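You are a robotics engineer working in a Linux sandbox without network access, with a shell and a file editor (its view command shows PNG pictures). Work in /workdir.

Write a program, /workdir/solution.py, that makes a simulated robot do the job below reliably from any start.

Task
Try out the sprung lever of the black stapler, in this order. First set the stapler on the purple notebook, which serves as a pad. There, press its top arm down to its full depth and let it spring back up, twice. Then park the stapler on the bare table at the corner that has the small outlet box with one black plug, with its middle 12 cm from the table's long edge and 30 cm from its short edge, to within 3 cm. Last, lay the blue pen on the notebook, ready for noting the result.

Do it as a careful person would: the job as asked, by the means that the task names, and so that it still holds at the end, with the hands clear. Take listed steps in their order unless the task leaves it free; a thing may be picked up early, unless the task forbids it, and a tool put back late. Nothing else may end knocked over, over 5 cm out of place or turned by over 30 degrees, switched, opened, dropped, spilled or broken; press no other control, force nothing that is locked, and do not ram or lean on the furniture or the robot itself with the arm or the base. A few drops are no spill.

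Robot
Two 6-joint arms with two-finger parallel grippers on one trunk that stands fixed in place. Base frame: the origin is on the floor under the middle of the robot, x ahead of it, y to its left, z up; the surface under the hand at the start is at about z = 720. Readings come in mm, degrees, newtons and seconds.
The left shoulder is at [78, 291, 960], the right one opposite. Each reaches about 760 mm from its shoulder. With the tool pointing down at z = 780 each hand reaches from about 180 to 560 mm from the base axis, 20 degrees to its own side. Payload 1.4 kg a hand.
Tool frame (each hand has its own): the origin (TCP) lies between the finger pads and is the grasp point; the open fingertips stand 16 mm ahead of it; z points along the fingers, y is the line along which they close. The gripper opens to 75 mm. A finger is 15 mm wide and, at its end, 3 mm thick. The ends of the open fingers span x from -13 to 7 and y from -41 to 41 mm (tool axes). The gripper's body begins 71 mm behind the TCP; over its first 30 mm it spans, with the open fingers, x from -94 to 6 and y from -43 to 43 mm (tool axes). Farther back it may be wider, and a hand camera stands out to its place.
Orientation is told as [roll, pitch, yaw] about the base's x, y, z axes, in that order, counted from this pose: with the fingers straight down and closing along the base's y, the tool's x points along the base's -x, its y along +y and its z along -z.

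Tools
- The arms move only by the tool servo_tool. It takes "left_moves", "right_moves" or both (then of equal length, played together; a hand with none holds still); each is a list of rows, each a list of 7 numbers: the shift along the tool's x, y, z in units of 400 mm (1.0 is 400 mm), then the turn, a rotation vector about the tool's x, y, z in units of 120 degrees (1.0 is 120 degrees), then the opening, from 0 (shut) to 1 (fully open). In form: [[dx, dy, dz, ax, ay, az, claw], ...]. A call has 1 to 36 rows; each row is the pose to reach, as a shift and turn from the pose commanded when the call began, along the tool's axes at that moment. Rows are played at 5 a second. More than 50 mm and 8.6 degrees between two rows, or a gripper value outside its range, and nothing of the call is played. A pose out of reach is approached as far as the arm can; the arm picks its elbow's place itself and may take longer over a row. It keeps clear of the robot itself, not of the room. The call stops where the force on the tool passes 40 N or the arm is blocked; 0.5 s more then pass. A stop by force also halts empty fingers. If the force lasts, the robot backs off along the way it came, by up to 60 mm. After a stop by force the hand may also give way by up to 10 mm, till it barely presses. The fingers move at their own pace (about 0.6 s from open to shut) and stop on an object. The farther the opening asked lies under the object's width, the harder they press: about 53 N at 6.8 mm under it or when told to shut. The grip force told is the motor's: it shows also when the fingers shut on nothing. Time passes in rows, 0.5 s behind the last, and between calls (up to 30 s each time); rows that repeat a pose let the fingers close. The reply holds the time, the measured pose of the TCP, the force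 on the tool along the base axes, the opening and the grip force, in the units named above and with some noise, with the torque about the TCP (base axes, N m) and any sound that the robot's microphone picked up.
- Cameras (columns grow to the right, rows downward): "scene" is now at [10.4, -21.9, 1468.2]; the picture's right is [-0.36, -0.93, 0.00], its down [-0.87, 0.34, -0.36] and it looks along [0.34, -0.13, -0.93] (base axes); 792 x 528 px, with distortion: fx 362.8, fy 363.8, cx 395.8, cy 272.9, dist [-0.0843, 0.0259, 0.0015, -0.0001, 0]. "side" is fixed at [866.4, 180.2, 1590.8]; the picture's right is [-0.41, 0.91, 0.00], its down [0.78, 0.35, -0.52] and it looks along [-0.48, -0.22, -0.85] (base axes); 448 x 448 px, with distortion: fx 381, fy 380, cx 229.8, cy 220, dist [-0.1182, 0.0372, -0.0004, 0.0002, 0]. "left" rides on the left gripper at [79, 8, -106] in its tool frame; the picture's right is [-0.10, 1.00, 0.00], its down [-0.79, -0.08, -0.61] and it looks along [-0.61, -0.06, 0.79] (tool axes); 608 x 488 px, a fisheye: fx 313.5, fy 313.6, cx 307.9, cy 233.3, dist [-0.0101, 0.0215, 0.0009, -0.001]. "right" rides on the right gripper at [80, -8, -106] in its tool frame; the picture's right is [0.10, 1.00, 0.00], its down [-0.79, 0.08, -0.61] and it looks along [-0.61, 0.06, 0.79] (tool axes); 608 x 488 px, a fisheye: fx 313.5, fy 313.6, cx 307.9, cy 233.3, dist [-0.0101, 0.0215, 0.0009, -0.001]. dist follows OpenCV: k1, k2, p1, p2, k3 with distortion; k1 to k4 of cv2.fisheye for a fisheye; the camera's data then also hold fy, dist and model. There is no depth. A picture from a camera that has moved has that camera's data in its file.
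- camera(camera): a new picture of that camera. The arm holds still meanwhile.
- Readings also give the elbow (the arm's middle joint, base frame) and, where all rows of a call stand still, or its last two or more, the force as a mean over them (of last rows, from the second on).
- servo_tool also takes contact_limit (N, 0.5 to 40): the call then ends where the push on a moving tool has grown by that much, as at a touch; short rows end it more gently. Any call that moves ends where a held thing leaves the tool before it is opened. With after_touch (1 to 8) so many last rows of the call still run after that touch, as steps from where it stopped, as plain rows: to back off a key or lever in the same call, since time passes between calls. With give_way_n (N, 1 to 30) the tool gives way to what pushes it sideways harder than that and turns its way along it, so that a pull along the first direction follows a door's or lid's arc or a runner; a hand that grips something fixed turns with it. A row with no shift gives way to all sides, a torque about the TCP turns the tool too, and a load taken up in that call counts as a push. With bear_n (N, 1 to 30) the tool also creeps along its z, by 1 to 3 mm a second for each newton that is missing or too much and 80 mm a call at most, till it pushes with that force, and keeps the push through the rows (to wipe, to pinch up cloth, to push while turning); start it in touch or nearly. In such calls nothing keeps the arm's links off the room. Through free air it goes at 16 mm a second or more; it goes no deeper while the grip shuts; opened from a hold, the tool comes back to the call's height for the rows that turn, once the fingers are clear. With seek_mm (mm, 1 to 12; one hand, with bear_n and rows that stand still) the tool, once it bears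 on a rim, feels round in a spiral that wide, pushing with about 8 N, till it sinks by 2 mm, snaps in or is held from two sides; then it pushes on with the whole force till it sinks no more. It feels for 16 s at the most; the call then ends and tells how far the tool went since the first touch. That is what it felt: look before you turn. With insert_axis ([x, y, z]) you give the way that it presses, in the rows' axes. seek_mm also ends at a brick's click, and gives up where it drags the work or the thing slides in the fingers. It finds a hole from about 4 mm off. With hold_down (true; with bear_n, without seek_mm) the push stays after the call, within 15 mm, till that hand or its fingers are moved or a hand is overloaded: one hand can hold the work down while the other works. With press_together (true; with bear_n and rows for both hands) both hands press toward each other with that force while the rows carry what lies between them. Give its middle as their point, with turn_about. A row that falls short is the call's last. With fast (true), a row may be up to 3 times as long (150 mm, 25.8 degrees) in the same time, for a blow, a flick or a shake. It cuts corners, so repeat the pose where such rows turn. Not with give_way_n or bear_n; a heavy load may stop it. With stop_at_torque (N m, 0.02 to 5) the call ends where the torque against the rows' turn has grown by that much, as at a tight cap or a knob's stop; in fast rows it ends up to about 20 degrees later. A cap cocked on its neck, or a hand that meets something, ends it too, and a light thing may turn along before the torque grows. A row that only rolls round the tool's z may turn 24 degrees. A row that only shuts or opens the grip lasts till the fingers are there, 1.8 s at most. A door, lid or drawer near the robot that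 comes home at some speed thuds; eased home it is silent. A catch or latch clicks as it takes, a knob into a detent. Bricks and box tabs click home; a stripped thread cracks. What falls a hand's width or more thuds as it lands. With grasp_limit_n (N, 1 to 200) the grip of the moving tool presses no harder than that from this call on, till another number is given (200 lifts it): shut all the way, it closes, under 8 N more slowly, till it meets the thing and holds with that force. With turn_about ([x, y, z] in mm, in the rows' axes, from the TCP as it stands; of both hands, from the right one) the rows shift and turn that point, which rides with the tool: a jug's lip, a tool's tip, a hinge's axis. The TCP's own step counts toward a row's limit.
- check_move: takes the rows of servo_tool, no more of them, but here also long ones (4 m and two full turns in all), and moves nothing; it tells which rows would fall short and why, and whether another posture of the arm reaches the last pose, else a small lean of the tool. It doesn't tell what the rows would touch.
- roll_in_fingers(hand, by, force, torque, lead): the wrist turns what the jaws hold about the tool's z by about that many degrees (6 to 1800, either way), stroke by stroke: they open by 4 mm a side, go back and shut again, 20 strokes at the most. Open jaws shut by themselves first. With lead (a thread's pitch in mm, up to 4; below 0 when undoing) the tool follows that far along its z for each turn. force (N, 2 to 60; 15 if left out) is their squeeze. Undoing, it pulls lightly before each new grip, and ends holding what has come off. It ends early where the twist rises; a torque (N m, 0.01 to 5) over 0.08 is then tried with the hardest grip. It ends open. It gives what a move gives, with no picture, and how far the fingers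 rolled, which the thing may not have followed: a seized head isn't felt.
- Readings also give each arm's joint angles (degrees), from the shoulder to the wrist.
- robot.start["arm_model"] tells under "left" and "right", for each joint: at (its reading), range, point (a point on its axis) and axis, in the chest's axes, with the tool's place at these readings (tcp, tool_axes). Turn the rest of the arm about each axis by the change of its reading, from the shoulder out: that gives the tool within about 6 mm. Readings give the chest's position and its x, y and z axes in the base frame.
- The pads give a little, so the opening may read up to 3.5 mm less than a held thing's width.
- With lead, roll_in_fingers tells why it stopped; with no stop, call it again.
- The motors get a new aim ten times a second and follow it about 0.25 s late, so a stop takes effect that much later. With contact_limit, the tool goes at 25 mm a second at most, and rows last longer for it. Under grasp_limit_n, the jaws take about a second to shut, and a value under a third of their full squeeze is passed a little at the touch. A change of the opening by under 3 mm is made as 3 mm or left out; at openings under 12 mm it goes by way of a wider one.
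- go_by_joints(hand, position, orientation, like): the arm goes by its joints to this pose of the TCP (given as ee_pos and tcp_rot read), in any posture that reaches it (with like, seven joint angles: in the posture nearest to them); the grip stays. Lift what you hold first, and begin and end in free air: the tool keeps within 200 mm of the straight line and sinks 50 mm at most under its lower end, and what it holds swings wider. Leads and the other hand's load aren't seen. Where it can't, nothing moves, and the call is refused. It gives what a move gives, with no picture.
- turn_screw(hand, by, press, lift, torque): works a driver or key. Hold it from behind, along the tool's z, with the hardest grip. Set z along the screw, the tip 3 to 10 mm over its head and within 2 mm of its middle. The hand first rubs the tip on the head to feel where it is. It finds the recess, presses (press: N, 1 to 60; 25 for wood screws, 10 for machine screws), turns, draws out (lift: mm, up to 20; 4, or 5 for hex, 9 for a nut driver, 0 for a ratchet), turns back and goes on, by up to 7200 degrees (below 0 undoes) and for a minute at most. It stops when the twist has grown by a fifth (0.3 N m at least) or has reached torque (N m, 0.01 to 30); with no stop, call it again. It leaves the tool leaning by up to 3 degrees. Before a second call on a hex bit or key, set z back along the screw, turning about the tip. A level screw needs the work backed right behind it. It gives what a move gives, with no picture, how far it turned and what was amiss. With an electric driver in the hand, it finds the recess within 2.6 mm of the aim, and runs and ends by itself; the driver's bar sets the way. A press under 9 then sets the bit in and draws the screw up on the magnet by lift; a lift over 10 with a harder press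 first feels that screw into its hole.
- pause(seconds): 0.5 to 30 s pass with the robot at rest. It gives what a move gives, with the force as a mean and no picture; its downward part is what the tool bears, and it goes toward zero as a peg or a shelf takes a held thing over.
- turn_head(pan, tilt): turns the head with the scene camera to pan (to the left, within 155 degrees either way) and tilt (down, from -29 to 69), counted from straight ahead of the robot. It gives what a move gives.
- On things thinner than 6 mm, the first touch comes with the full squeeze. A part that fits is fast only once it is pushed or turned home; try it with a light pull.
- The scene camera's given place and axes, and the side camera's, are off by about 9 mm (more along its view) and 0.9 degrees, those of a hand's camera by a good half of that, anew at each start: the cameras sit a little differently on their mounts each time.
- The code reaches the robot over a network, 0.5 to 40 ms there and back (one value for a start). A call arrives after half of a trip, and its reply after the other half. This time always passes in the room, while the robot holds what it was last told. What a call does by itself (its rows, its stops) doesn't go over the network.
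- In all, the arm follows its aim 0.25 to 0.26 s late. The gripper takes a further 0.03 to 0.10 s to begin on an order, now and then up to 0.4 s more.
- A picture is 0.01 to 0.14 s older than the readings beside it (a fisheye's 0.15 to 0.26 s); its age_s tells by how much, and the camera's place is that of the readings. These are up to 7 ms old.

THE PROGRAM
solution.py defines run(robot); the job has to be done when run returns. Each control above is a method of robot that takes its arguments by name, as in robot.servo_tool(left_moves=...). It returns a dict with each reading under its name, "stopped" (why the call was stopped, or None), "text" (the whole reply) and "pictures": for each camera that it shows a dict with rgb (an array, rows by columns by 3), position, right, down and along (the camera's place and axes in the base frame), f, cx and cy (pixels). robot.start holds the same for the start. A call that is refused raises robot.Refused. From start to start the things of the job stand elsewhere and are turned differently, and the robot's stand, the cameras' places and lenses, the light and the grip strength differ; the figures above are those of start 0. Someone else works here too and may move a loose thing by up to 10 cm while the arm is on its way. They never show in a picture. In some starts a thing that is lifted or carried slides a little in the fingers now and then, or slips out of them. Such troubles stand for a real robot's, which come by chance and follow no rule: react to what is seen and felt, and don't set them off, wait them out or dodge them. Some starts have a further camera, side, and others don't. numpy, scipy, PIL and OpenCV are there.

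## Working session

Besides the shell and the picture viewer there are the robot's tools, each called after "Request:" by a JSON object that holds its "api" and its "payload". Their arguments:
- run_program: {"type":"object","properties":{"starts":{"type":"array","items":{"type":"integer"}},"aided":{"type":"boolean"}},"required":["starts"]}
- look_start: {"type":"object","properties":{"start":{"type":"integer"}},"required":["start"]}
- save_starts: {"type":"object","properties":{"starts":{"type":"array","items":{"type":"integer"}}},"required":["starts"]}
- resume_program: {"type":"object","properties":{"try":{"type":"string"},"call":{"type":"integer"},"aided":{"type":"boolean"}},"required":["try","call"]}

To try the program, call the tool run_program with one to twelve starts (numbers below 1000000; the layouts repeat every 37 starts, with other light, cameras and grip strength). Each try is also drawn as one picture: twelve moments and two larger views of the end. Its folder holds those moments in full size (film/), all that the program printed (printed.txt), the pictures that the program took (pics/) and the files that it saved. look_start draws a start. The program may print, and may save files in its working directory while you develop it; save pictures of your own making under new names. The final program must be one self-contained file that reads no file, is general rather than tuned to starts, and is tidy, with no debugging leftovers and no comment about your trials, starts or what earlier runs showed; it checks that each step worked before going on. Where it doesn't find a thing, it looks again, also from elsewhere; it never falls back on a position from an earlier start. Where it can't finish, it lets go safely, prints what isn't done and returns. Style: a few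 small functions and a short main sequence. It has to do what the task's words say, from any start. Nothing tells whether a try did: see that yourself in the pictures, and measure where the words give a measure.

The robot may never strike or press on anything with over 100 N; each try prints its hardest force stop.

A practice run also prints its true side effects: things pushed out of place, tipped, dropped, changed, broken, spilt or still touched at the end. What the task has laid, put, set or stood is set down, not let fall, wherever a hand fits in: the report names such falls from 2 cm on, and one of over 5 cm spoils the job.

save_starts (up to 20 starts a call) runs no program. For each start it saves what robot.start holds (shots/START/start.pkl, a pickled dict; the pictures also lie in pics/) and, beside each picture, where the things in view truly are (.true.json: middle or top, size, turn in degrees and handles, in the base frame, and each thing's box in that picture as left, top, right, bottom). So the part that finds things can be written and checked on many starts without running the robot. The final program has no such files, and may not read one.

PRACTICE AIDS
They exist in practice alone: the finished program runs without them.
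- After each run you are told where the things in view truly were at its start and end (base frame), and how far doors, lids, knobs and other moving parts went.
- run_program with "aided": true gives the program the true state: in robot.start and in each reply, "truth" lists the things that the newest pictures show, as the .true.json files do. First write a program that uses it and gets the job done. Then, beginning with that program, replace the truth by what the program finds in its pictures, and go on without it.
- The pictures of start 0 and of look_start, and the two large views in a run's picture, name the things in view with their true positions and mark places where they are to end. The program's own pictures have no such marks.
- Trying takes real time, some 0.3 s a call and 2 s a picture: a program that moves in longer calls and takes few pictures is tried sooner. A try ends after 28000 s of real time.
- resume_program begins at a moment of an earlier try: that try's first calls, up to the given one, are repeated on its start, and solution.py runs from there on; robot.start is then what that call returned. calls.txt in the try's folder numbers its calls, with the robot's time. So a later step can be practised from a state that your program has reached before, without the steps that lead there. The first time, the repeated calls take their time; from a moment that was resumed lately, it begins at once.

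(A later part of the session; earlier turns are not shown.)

```bash
cd /workdir/dev && ls && cat build.sh && cat p4_task.py
```

```text
aided_eyes.py
bak1
brief.py
build.sh
common.py
debug.py
ds.py
ed.py
fit_model.py
goal.py
kin.py
lg.py
lib0.py
p0_head.py
p1_arm.py
p2_old.py
p2_plan.py
p3_vision.py
p4_old.py
p4_task.py
t_bias.py
t_cal.py
t_cal2.py
t_down.py
t_dz.py
t_elbow.py
t_far.py
t_flip.py
t_flip2.py
t_gaps.py
t_hand.py
t_head.py
t_held.py
t_maps.py
t_margins.py
t_nb.py
t_plan.py
t_plan_all.py
t_press.py
t_reach.py
t_scene.py
vis0.py
vlib.py
x_cal.py
x_nopress.py
x_short.py
x_slide.py
x_stuck.py
#!/bin/bash
cd /workdir/dev
cat p0_head.py p1_arm.py p2_plan.py p3_vision.py p4_task.py "$@" > ../solution.py
python3 -m py_compile ../solution.py && rm -rf ../__pycache__ && wc -l ../solution.py
# ---------------------------------------------------------------- handling

GAP = {"stapler": (30, 40), "pen": (7, 13)}     # between the fingers when they hold the thing
SAFE_SLIDE = 20                                 # any farther, and the stapler hangs by its upper edge
BIAS_RANGE = 400                                # an arm errs alike in places that lie this close together
PRESS_AHEAD, PRESS_TRAVEL = 38, 15              # the spot to press, from the stapler's middle, and its way down
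PRESS_FORCE = 17


def home_in(eyes, arm, name, place, grip):
    """Bring the open hand close over the thing until its camera agrees. Returns the thing's place."""
    for _ in range(4):
        arm.move(*hand_pose(place, grip, GRIP_HEIGHT[name] + HOVER[name]))
        place, before = eyes.next_look(arm, name, place), place
        if abs(in_frame(before, place.at)[1]) < 5 and abs(place.yaw - before.yaw) < 3:
            return place
    raise Trouble(f"the {name} does not stay in place")


def shut_on_stapler(eyes, arm, place, p, R):
    """Come down beside the stapler, not on it, and shut the fingers."""
    if arm.sink(p, R, force=7, give=14, step=7):
        if arm.p[2] > p[2] + 15:
            raise Trouble("the fingers came down on something")
        arm.glide(arm.p + 18 * UP, arm.R, pace=10)
    eyes.next_look(arm, "stapler", place, least_contrast=0.2)
    arm.fingers(0)


def shut_on_pen(eyes, arm, place, p, R):
    """Feel for the table, gather the pen between the fingers, feel for the table again and shut them."""
    arm.sink(p - 14 * UP, R, force=5, give=10)
    eyes.next_look(arm, "pen", place, least_contrast=0.2)
    arm.fingers(20)
    arm.sink(np.r_[arm.p[:2], p[2] - 14], arm.R, force=5, give=4)
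    arm.fingers(0)


def pick_up(eyes, arm, name, grip):
    """Grip the thing. Returns where it then lies."""
    place = eyes.expected(arm, name)
    arm.reach(*lookout(*hand_pose(place, grip, GRIP_HEIGHT[name])))
    seen = eyes.first_look(arm, name)
    place = home_in(eyes, arm, name, Place(seen.at, place.yaw + wrap(seen.yaw - place.yaw, 180)), grip)
    p, R = hand_pose(place, grip, GRIP_HEIGHT[name])
    arm.opening = float(opening_for(name, grip))
    arm.move(p + (HOVER[name] - 2) * UP, R)
    (shut_on_pen if name == "pen" else shut_on_stapler)(eyes, arm, place, p, R)
    if not GAP[name][0] < arm.gap < GAP[name][1]:
        arm.let_go()
        raise Trouble(f"the fingers did not close on the {name}")
    arm.holding = True
    return turned_into_line(place, grip)


class Load:
    """A thing in a hand. The stapler may slide down in the fingers; the hand's camera tells how far."""

    def __init__(self, eyes, arm, name, place):
        self.eyes, self.arm, self.name = eyes, arm, name
        self.at, self.axis = (place.at - arm.p) @ arm.R, heading(place.yaw) @ arm.R
        self.first, self.slide = None, np.zeros(3)
        self.check()

    def check(self):
        if self.name == "stapler":
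            p, R = self.arm.p, self.arm.R
            guess = Place(p + R @ self.at, np.degrees(np.arctan2(R[1] @ self.axis, R[0] @ self.axis)))
            match = fit(self.eyes.hand_view(self.arm), self.name, guess, 8, height_spread=18)
            middle = (match.middle - p) @ R
            self.first = middle if self.first is None else self.first
            if match.contrast > 0.3:
                slide = R @ (middle - self.first)
                self.slide = slide * (slide[2] < -5)

    def carry(self, p, R, rests=()):
        """Take the thing through the hand's poses, making up for its slide; at `rests` it can be set down."""
        for k in range(len(p)):
            height = p[max(k - 1, 0):k + 1, 2].min() - self.slide[2]
            if self.arm.p[2] < height - 10:
                self.arm.move(np.r_[self.arm.p[:2], height], self.arm.R, within=5, pace=10)
            if k:
                self.arm.glide(p[k] - self.slide, R[k])
            self.check()
            if k in rests and self.slide[2] < -SAFE_SLIDE:
                self.put_down(p[k] - LIFTS[0] * UP, R[k])
                raise Trouble(f"the {self.name} slid in the fingers and was set down to be gripped anew")
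        self.arm.move(p[-1] - self.slide, R[-1], within=4)

    def put_down(self, p, R):
        """Lower the thing till it rests, without leaning on it, and let go."""
        self.arm.move(p - self.slide + 16 * UP, R, pace=10)
        self.check()
        self.arm.sink(p - self.slide - 14 * UP, R, force=3.5, give=7, step=2)
        self.arm.let_go()


def transfer(eyes, name, scene, plan):
    """Take a thing to the planned spot; back to where it was if the way is barred or the notebook gone."""
    arm, grip, end, p, R = plan
    load = Load(eyes, arm, name, pick_up(eyes, arm, name, grip))
    taken, planned = (arm.p, arm.R), hand_pose(scene.place(name), grip, GRIP_HEIGHT[name])[0]
    offsets = (arm.p - planned) * np.exp(-apart(p, p[0]) / BIAS_RANGE)[:, None]
    down = np.r_[p[-1, :2], end.at[2] + GRIP_HEIGHT[name]] + offsets[-1]
    over_bare_table = np.flatnonzero(p[:-3, 2] < TABLE + GRIP_HEIGHT[name] + LIFTS[0] + 1)
    try:
        load.carry(p + offsets, R, over_bare_table)
        if end.at[2] > TABLE:
            down += eyes.notebook_shift(arm, offsets[-1])
    except Trouble:
        if arm.holding:
            gone = np.argmin(apart(p + offsets, arm.p))
            load.carry((p + offsets)[gone::-1], R[gone::-1])
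            load.put_down(*taken)
        raise
    load.put_down(down, R[-1])


def move_thing(eyes, name, scene, spots):
    """Take a thing to one of the spots, or else to a stop on the table from which they can be reached."""
    start, boxes = scene.place(name), scene.boxes_but(name)
    plan = plan_transfer(eyes.arms, name, start, *spots, boxes)
    if not plan:
        stops, cost = spots_on_table(name, scene.corner.parking(), (0, 50, 100), scene.corner, boxes)
        for k in np.argsort(cost + 10 * (apart(stops.at, start.at) < 30))[:60:6]:
            if plan_transfer(eyes.arms, name, Place(stops.at[k], stops.yaw[k]), *spots, boxes):
                plan = plan_transfer(eyes.arms, name, start, Place(stops.at[[k]], stops.yaw[[k]]), np.zeros(1), boxes)
                if plan:
                    break
    if not plan:
        for arm in eyes.arms:       # the head may overrate the distance; a hand's look will tell
            toward = (arm.points[0] - start.at) * [1, 1, 0]
            arm.bias = arm.bias + 12 * toward / np.linalg.norm(toward)
        raise Trouble(f"no way found to move the {name}")
    transfer(eyes, name, scene, plan)


def plan_press(arms, stapler):
    """The hand and the attitude that get at the top of the stapler best; an arm is stiffest near its shoulder."""
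    side, skew, pitch, along = np.array(
        list(product((0, 180), (0, -14, 14, -28, 28), (3, 10, 18, 25, 32, 40), (-18, 0, 18, 36))), float).T
    grips = Grip(side + skew, pitch, 0 * pitch, along, 0 * pitch)
    awkward = ((pitch - 18) / 12) ** 2 + np.abs(skew) / 10 + side / 180 + (along / 25) ** 2
    pressing = hand_pose(stapler, grips._replace(along=PRESS_AHEAD), SIZE["stapler"][2])
    costs = np.array([awkward + (apart(arm.points[0], stapler.at) / 220) ** 2 + strain(arm, *pressing, [], 0)
                      + approach_cost(arm, "stapler", stapler, grips, []) / 2 for arm in arms])
    hand, k = np.unravel_index(costs.argmin(), costs.shape)
    if not np.isfinite(costs[hand, k]):
        raise Trouble("the stapler's arm is out of reach")
    return arms[hand], Grip(*(field[k] for field in grips))


def press_once(arm, stapler, grip):
    """Press the stapler's arm with shut fingertips till it stands firm, then lift off it."""
    p, R = hand_pose(stapler, grip._replace(along=PRESS_AHEAD), SIZE["stapler"][2])
    tip = min((R @ [x, 0, 16] for x in (7, -8)), key=lambda corner: corner[2])
    top = p - tip
    stop = top - PRESS_TRAVEL * UP
    arm.opening = 0
    arm.move(top + 14 * UP, R, within=2)
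    firm = arm.sink(stop - 16 * UP, R, force=PRESS_FORCE, give=70, step=3)
    short = arm.p[2] - stop[2]
    arm.glide(arm.p + 45 * UP, arm.R, pace=8)
    arm.move(top + 18 * UP, R, within=5, pace=8)
    if not firm or short > 12:
        raise Trouble("the press did not end at the stapler's stop")


# ---------------------------------------------------------------- the job

PRESSES = 2
MOST_ROUNDS = 24


def set_stapler_on_notebook(eyes, scene, tally):
    move_thing(eyes, "stapler", scene, spots_on_notebook("stapler", scene.place("notebook"), scene.corner))


def press_stapler_twice(eyes, scene, tally):
    """Do the presses that are still due, finding the stapler anew after each."""
    arm, grip = plan_press(eyes.arms, scene.place("stapler"))
    expected = eyes.expected(arm, "stapler")
    arm.reach(*lookout(*hand_pose(expected, grip, GRIP_HEIGHT["stapler"])))
    stapler = eyes.first_look(arm, "stapler")
    grip = grip._replace(turn=grip.turn + 180 * np.round((expected.yaw - stapler.yaw) / 180))
    stapler = home_in(eyes, arm, "stapler", stapler, grip)
    while tally["presses"] < PRESSES:
        press_once(arm, stapler, grip)
        tally["presses"] += 1
        arm.opening = FULL_OPENING
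        stapler = home_in(eyes, arm, "stapler", stapler, grip)


def move_pen_aside(eyes, scene):
    corner = scene.corner
    aside = corner.parking() - 170 * corner.along
    move_thing(eyes, "pen", scene, spots_on_table("pen", aside, (0, 20, 40), corner, scene.boxes_but("pen")))


def park_stapler(eyes, scene, tally):
    """Take the stapler to its parking spot; a pen that lies there is moved out of the way first."""
    corner, boxes = scene.corner, scene.boxes_but("stapler")
    if scene.gap_to_pen(Place(corner.parking(), 0.0), (0, 0, 0)) < (55 if tally["setbacks"] < 3 else 110):
        move_pen_aside(eyes, scene)
    else:
        move_thing(eyes, "stapler", scene, spots_on_table("stapler", corner.parking(), (0, 7), corner, boxes))


def lay_pen_on_notebook(eyes, scene, tally):
    """Lay the pen down; if the stapler hems it in, free it instead, after which the stapler is parked anew."""
    if scene.gap_to_pen(scene.place("stapler"), SIZE["stapler"]) < (15 if tally["setbacks"] < 3 else 70):
        set_stapler_on_notebook(eyes, scene, tally)
        move_pen_aside(eyes, eyes.survey())
    else:
        move_thing(eyes, "pen", scene, spots_on_notebook("pen", scene.place("notebook"), scene.corner))


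STEPS = (set_stapler_on_notebook, press_stapler_twice, park_stapler, lay_pen_on_notebook)


def due_step(scene, tally):
    """The first step that the scene does not show as done, or None."""
    if tally["presses"] < PRESSES:
        return press_stapler_twice if scene.on_notebook("stapler") else set_stapler_on_notebook
    pen_laid = "pen" in scene.places and scene.on_notebook("pen")
    if scene.parking_error() > (22 if pen_laid or tally[park_stapler] > 3 else 15):
        return park_stapler
    return None if pen_laid else lay_pen_on_notebook


def in_words(*steps):
    return "; ".join(step.__name__.replace("_", " ") for step in steps)


def run(robot):
    arms = [Arm(robot, "left"), Arm(robot, "right")]
    eyes, tally, step = Eyes(robot, arms), Counter(), STEPS[0]
    for _ in range(MOST_ROUNDS):
        try:
            scene = eyes.survey()
            step = due_step(scene, tally)
            if step is None:
                print("Done.")
                return
            step(eyes, scene, tally)
            tally[step] += 1
            tally["setbacks"] = 0
            for arm in arms:
                arm.begin_afresh()
        except (Trouble, robot.Refused) as trouble:
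            tally["setbacks"] += 1
            print(f"Trouble with the step '{in_words(step)}': {trouble}")
    for arm in arms * 2:
        with suppress(Trouble, robot.Refused):
            arm.withdraw()
    print("Not done:", in_words(*STEPS[STEPS.index(step):]))
```

```bash
cd /workdir/dev && cat p0_head.py p1_arm.py
```

```text
"""Try out the stapler on the notebook, park it at the table's corner, lay the pen on the notebook.

The head's camera surveys the table before every step and so also checks the step before it; a
hand's camera guides the last stretch. Lengths are in mm, angles in degrees, forces in N, and
places are in the robot's base frame.
"""
from collections import Counter
from contextlib import suppress
from itertools import product
from typing import NamedTuple

import cv2
import numpy as np
from scipy.ndimage import maximum_filter1d
from scipy.optimize import least_squares
from scipy.spatial.transform import Rotation

TABLE = 720.0
UP = np.array([0.0, 0.0, 1.0])
SIZE = {"notebook": (210, 155, 13), "stapler": (150, 38, 56), "pen": (142, 10, 10)}
PARK_FROM_SHORT_EDGE, PARK_FROM_LONG_EDGE = 300, 120


class Trouble(Exception):
    """A step did not work out."""


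class Place(NamedTuple):
    """Middle of a thing's underside, and the heading of its long axis; also arrays of them."""
    at: np.ndarray
    yaw: float


class Corner(NamedTuple):
    """The table's corner, with the directions along its long edge and into the table."""
    at: np.ndarray
    along: np.ndarray
    inward: np.ndarray

    def parking(self):
        return self.at + PARK_FROM_SHORT_EDGE * self.along + PARK_FROM_LONG_EDGE * self.inward

    def distances(self, points):
        """Distances of points from the short and from the long edge."""
        return (points - self.at) @ np.array([self.along, self.inward]).T

    def holds(self, points):
        return self.distances(points).min(-1) > -14


def heading(yaw):
    a = np.radians(yaw)
    return np.stack([np.cos(a), np.sin(a), 0 * a], -1)


def wrap(angle, period=360):
    return (angle + period / 2) % period - period / 2


def apart(a, b):
    return np.linalg.norm((a - b)[..., :2], axis=-1)


def in_frame(place, points):
    """Points as (along, across, up) of a place."""
    return (points - place.at) @ np.array([heading(place.yaw), heading(place.yaw + 90), UP]).T


def placed(place, points):
    """Points that are given as (along, across, up) of a place, or of each of many."""
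    axes = np.stack(np.broadcast_arrays(heading(place.yaw), heading(place.yaw + 90), UP), -2)
    return place.at[..., None, :] + points @ axes


def outline(name, place):
    """Points round a thing's underside."""
    length, width, _ = SIZE[name]
    return placed(place, np.array(list(product(np.linspace(-length, length, 7), (-width, width), [0]))) / 2)


def margin_on(notebook, points):
    """How far points lie inside the notebook's edges."""
    return (np.array(SIZE["notebook"][:2]) / 2 - np.abs(in_frame(notebook, points))[..., :2]).min(-1)


# ---------------------------------------------------------------- arms

JOINTS = [0, 1, 3, 4, 5, 6]
FRICTION = np.array([0.25, 0.75, 0.35, 0.25, 0.3, 0.25])   # how far a joint trails its aim
ASIDE = np.array([-45.0, 10, 88, 70, 90, 0])               # posture clear of the head's view
BENT_ELBOW = 23                                            # straighter, its friction reads as a great force
DOWN = np.diag([-1.0, 1, -1])
FULL_OPENING = 75


def attitude(yaw, pitch, roll=0):
    """Tool axes: closing across `yaw`, fingers leaning along it by pitch and about it by roll."""
    angles = np.stack(np.broadcast_arrays(yaw, roll, -np.asarray(pitch)), -1)
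    return Rotation.from_euler("ZXY", angles, degrees=True).as_matrix() @ DOWN


def turn_between(a, b):
    """Rotation vector (base axes, radians) that takes axes a to axes b."""
    return Rotation.from_matrix(b @ np.swapaxes(a, -1, -2)).as_rotvec()


class Arm:
    """One arm: its kinematics, its last readings and moves that are corrected by them."""

    def __init__(self, robot, name):
        self.robot, self.name = robot, name
        model, chest = robot.start["arm_model"][name], np.array(robot.start["chest position"])
        self.zero, self.limits, points, axes = (
            np.array(model[key], float)[JOINTS] for key in ("at", "range", "point", "axis"))
        self.limits[2, 0] = BENT_ELBOW
        self.points, self.axes = points + chest, axes / np.linalg.norm(axes, axis=1)[:, None]
        self.tcp = model["tcp"] + chest
        self.tool = Rotation.from_matrix(np.transpose(model["tool_axes"])).as_matrix()
        self.lead, self.opening, self.holding = np.zeros(6), FULL_OPENING, False
        self.begin_afresh()
        self.read(robot.start)

    def begin_afresh(self):
        """Forget what only served the retries of one step."""
        self.bias = np.zeros(3)     # from where the head sees the thing to where this hand finds it
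        self.tried = []             # attitudes in which the hand has gone for it

    def read(self, reply):
        self.p, self.gap = np.array(reply[self.name + "_ee_pos"]), reply[self.name + "_finger_gap"]
        self.R = Rotation.from_euler("xyz", reply[self.name + "_tcp_rot"], degrees=True).as_matrix() @ DOWN
        self.push = reply[self.name + "_force"][2]
        joints = np.array(reply[self.name + "_joint angles"])[JOINTS]
        q, ok = self.inverse(self.p[None], self.R[None], joints, steps=3)
        self.q = q[0] if ok[0] else joints

    def forward(self, q):
        """TCP places, tool axes and Jacobians (per radian) for rows of joint angles."""
        R, shift = np.tile(np.eye(3), (len(q), 1, 1)), np.zeros((len(q), 3))
        axes, points = [], []
        for axis, point, angle in zip(self.axes, self.points, np.radians(q - self.zero).T):
            axes.append(R @ axis)
            points.append(R @ point + shift)
            R = R @ Rotation.from_rotvec(angle[:, None] * axis).as_matrix()
            shift = points[-1] - R @ point
        p, axes = R @ self.tcp + shift, np.stack(axes, 1)
        jacobian = np.concatenate([np.cross(axes, p[:, None] - np.stack(points, 1)), 200 * axes], 2)
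        return p, R @ self.tool, np.swapaxes(jacobian, 1, 2)

    def inverse(self, p, R, seed=(20, 40, 90, 20, 90, 0), steps=16):
        """Joint angles for rows of poses, and which of them are in reach."""
        q = np.broadcast_to(np.array(seed, float), (len(p), 6))
        for _ in range(steps):
            now_p, now_R, J = self.forward(q)
            miss = np.concatenate([p - now_p, 200 * turn_between(now_R, R)], 1)
            Jt = np.swapaxes(J, 1, 2)
            change = np.degrees(np.linalg.solve(Jt @ J + 20 * np.eye(6), Jt @ miss[..., None])[..., 0])
            change /= np.maximum(1, np.abs(change).max(1, keepdims=True) / 25)
            q = np.clip(q + change, *self.limits.T)
        return q, np.linalg.norm(miss, axis=1) < 1.5

    def play(self, path, pace):
        """Follow joint postures from the first on, `pace` mm a row, ahead of each joint by its friction."""
        aims = [path[0] + self.lead]
        for before, q in zip(path, path[1:]):
            self.lead = np.clip(self.lead + 3 * (q - before), -FRICTION, FRICTION)
            aims.append(q + self.lead)
        p, R, _ = self.forward(np.array(aims))
        lengths = np.maximum(np.linalg.norm(np.diff(p, axis=0), axis=1) / pace,
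                             np.linalg.norm(turn_between(R[:-1], R[1:]), axis=1) / 0.11)
        marks = np.r_[0, np.cumsum(lengths + 1e-6)]
        ticks = np.linspace(0, marks[-1], int(marks[-1]) + 2)
        p, R, _ = self.forward(np.transpose([np.interp(ticks, marks, a) for a in np.transpose(aims)]))
        for i in range(0, len(p) - 1, 34):
            shifts = (p[i + 1:i + 35] - p[i]) @ R[i] / 400
            turns = Rotation.from_matrix(R[i].T @ R[i + 1:i + 35]).as_rotvec(degrees=True) / 120
            rows = np.c_[shifts, turns, np.full(len(shifts), self.opening / FULL_OPENING)].tolist()
            self.send(rows + rows[-1:] * 2)

    def send(self, rows):
        reply = self.robot.servo_tool(**{self.name + "_moves": rows})
        self.read(reply)
        if self.holding and self.gap < 3:
            self.holding = False
            raise Trouble("it slipped out of the fingers")
        if reply["stopped"]:
            self.lead = np.zeros(6)
            raise Trouble(f"the {self.name} arm was stopped: {reply['stopped']}")

    def swing(self, *postures):
        """Go through postures by the joints, in free air."""
        self.play(np.concatenate([np.linspace(a, b, 21) for a, b in zip([self.q, *postures], postures)]), 40)
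        if np.abs(self.q - postures[-1]).max() > 12:
            raise Trouble(f"the {self.name} arm did not get through its swing")

    def line(self, p, R, step):
        """Joint postures, about `step` mm apart, on the straight way to a pose as far as it is in reach."""
        share = np.linspace(0, 1, int(np.linalg.norm(p - self.p) / step) + 2)[1:, None]
        turns = Rotation.from_rotvec(share * turn_between(self.R, R)).as_matrix()
        q, ok = self.inverse(self.p + share * (p - self.p), turns @ self.R, self.q)
        return np.r_[[self.q], q[np.logical_and.accumulate(ok)]]

    def glide(self, p, R, pace=20):
        path = self.line(p, R, 12)
        if len(path) > 1:
            self.play(path, pace)

    def move(self, p, R, within=2.5, pace=20):
        """Go straight to a pose and correct until the readings agree with it, but don't insist."""
        misses = []
        while len(misses) < 4 and sum(misses[1:]) < 7 and min(misses, default=within) >= within:
            self.glide(p, R, pace)
            misses.append(np.linalg.norm(p - self.p))
        if misses[-1] > within + 12:
            raise Trouble(f"the {self.name} hand did not get where it was sent")

    def fingers(self, opening):
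        self.opening = opening
        self.send([[0, 0, 0, 0, 0, 0, opening / FULL_OPENING]] * 5)

    def sink(self, p, R, force, give, step=2.5):
        """Feel the way down to p. True if something bears `force`, holds the hand up by `give` or stalls it."""
        path = self.line(np.r_[p[:2], p[2] - give - step], R, step)
        aims, pushes, heights, strained = self.forward(path)[0][1:, 2], [], [], False
        for k in range(len(aims)):
            self.play(path[k:k + 2], pace=10)
            pushes.append(self.push)
            heights.append(self.p[2])
            load = self.push - min(np.mean(pushes[:3]), 2.0)
            lag = heights[k] - aims[k] - max(heights[0] - aims[0] - step / 2, 0)
            stalled = k >= 5 and heights[k - 5] - heights[k] < step
            if stalled or lag > give or load > 1.8 * force or (strained and load > force):
                return True
            if heights[k] < p[2] + step / 2:
                return False
            strained = load > force
        return True

    def reach(self, p, R):
        """From aside to a pose near the table, coming down from the shoulder."""
        self.tried.append(R)
        high = self.inverse(p[None], R[None])[0][0] - [0, 8, 0, 0, 0, 0]
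        self.swing(np.r_[high[0], ASIDE[1:]], high)
        self.move(p, R, within=6)

    def withdraw(self):
        """Lift the hand clear of the things and swing it aside. What it still holds is set down first."""
        if self.holding:
            self.sink(np.r_[self.p[:2], TABLE], self.R, force=4, give=7)
            self.let_go()
        if np.abs(self.q - ASIDE).max() > 6:
            if self.p[2] < TABLE + 110:
                self.glide(np.r_[self.p[:2], TABLE + 130], self.R)
            self.opening = FULL_OPENING
            self.swing(np.r_[self.q[0], ASIDE[1:]], ASIDE)

    def let_go(self):
        self.holding = False
        self.fingers(self.gap + 24)
```

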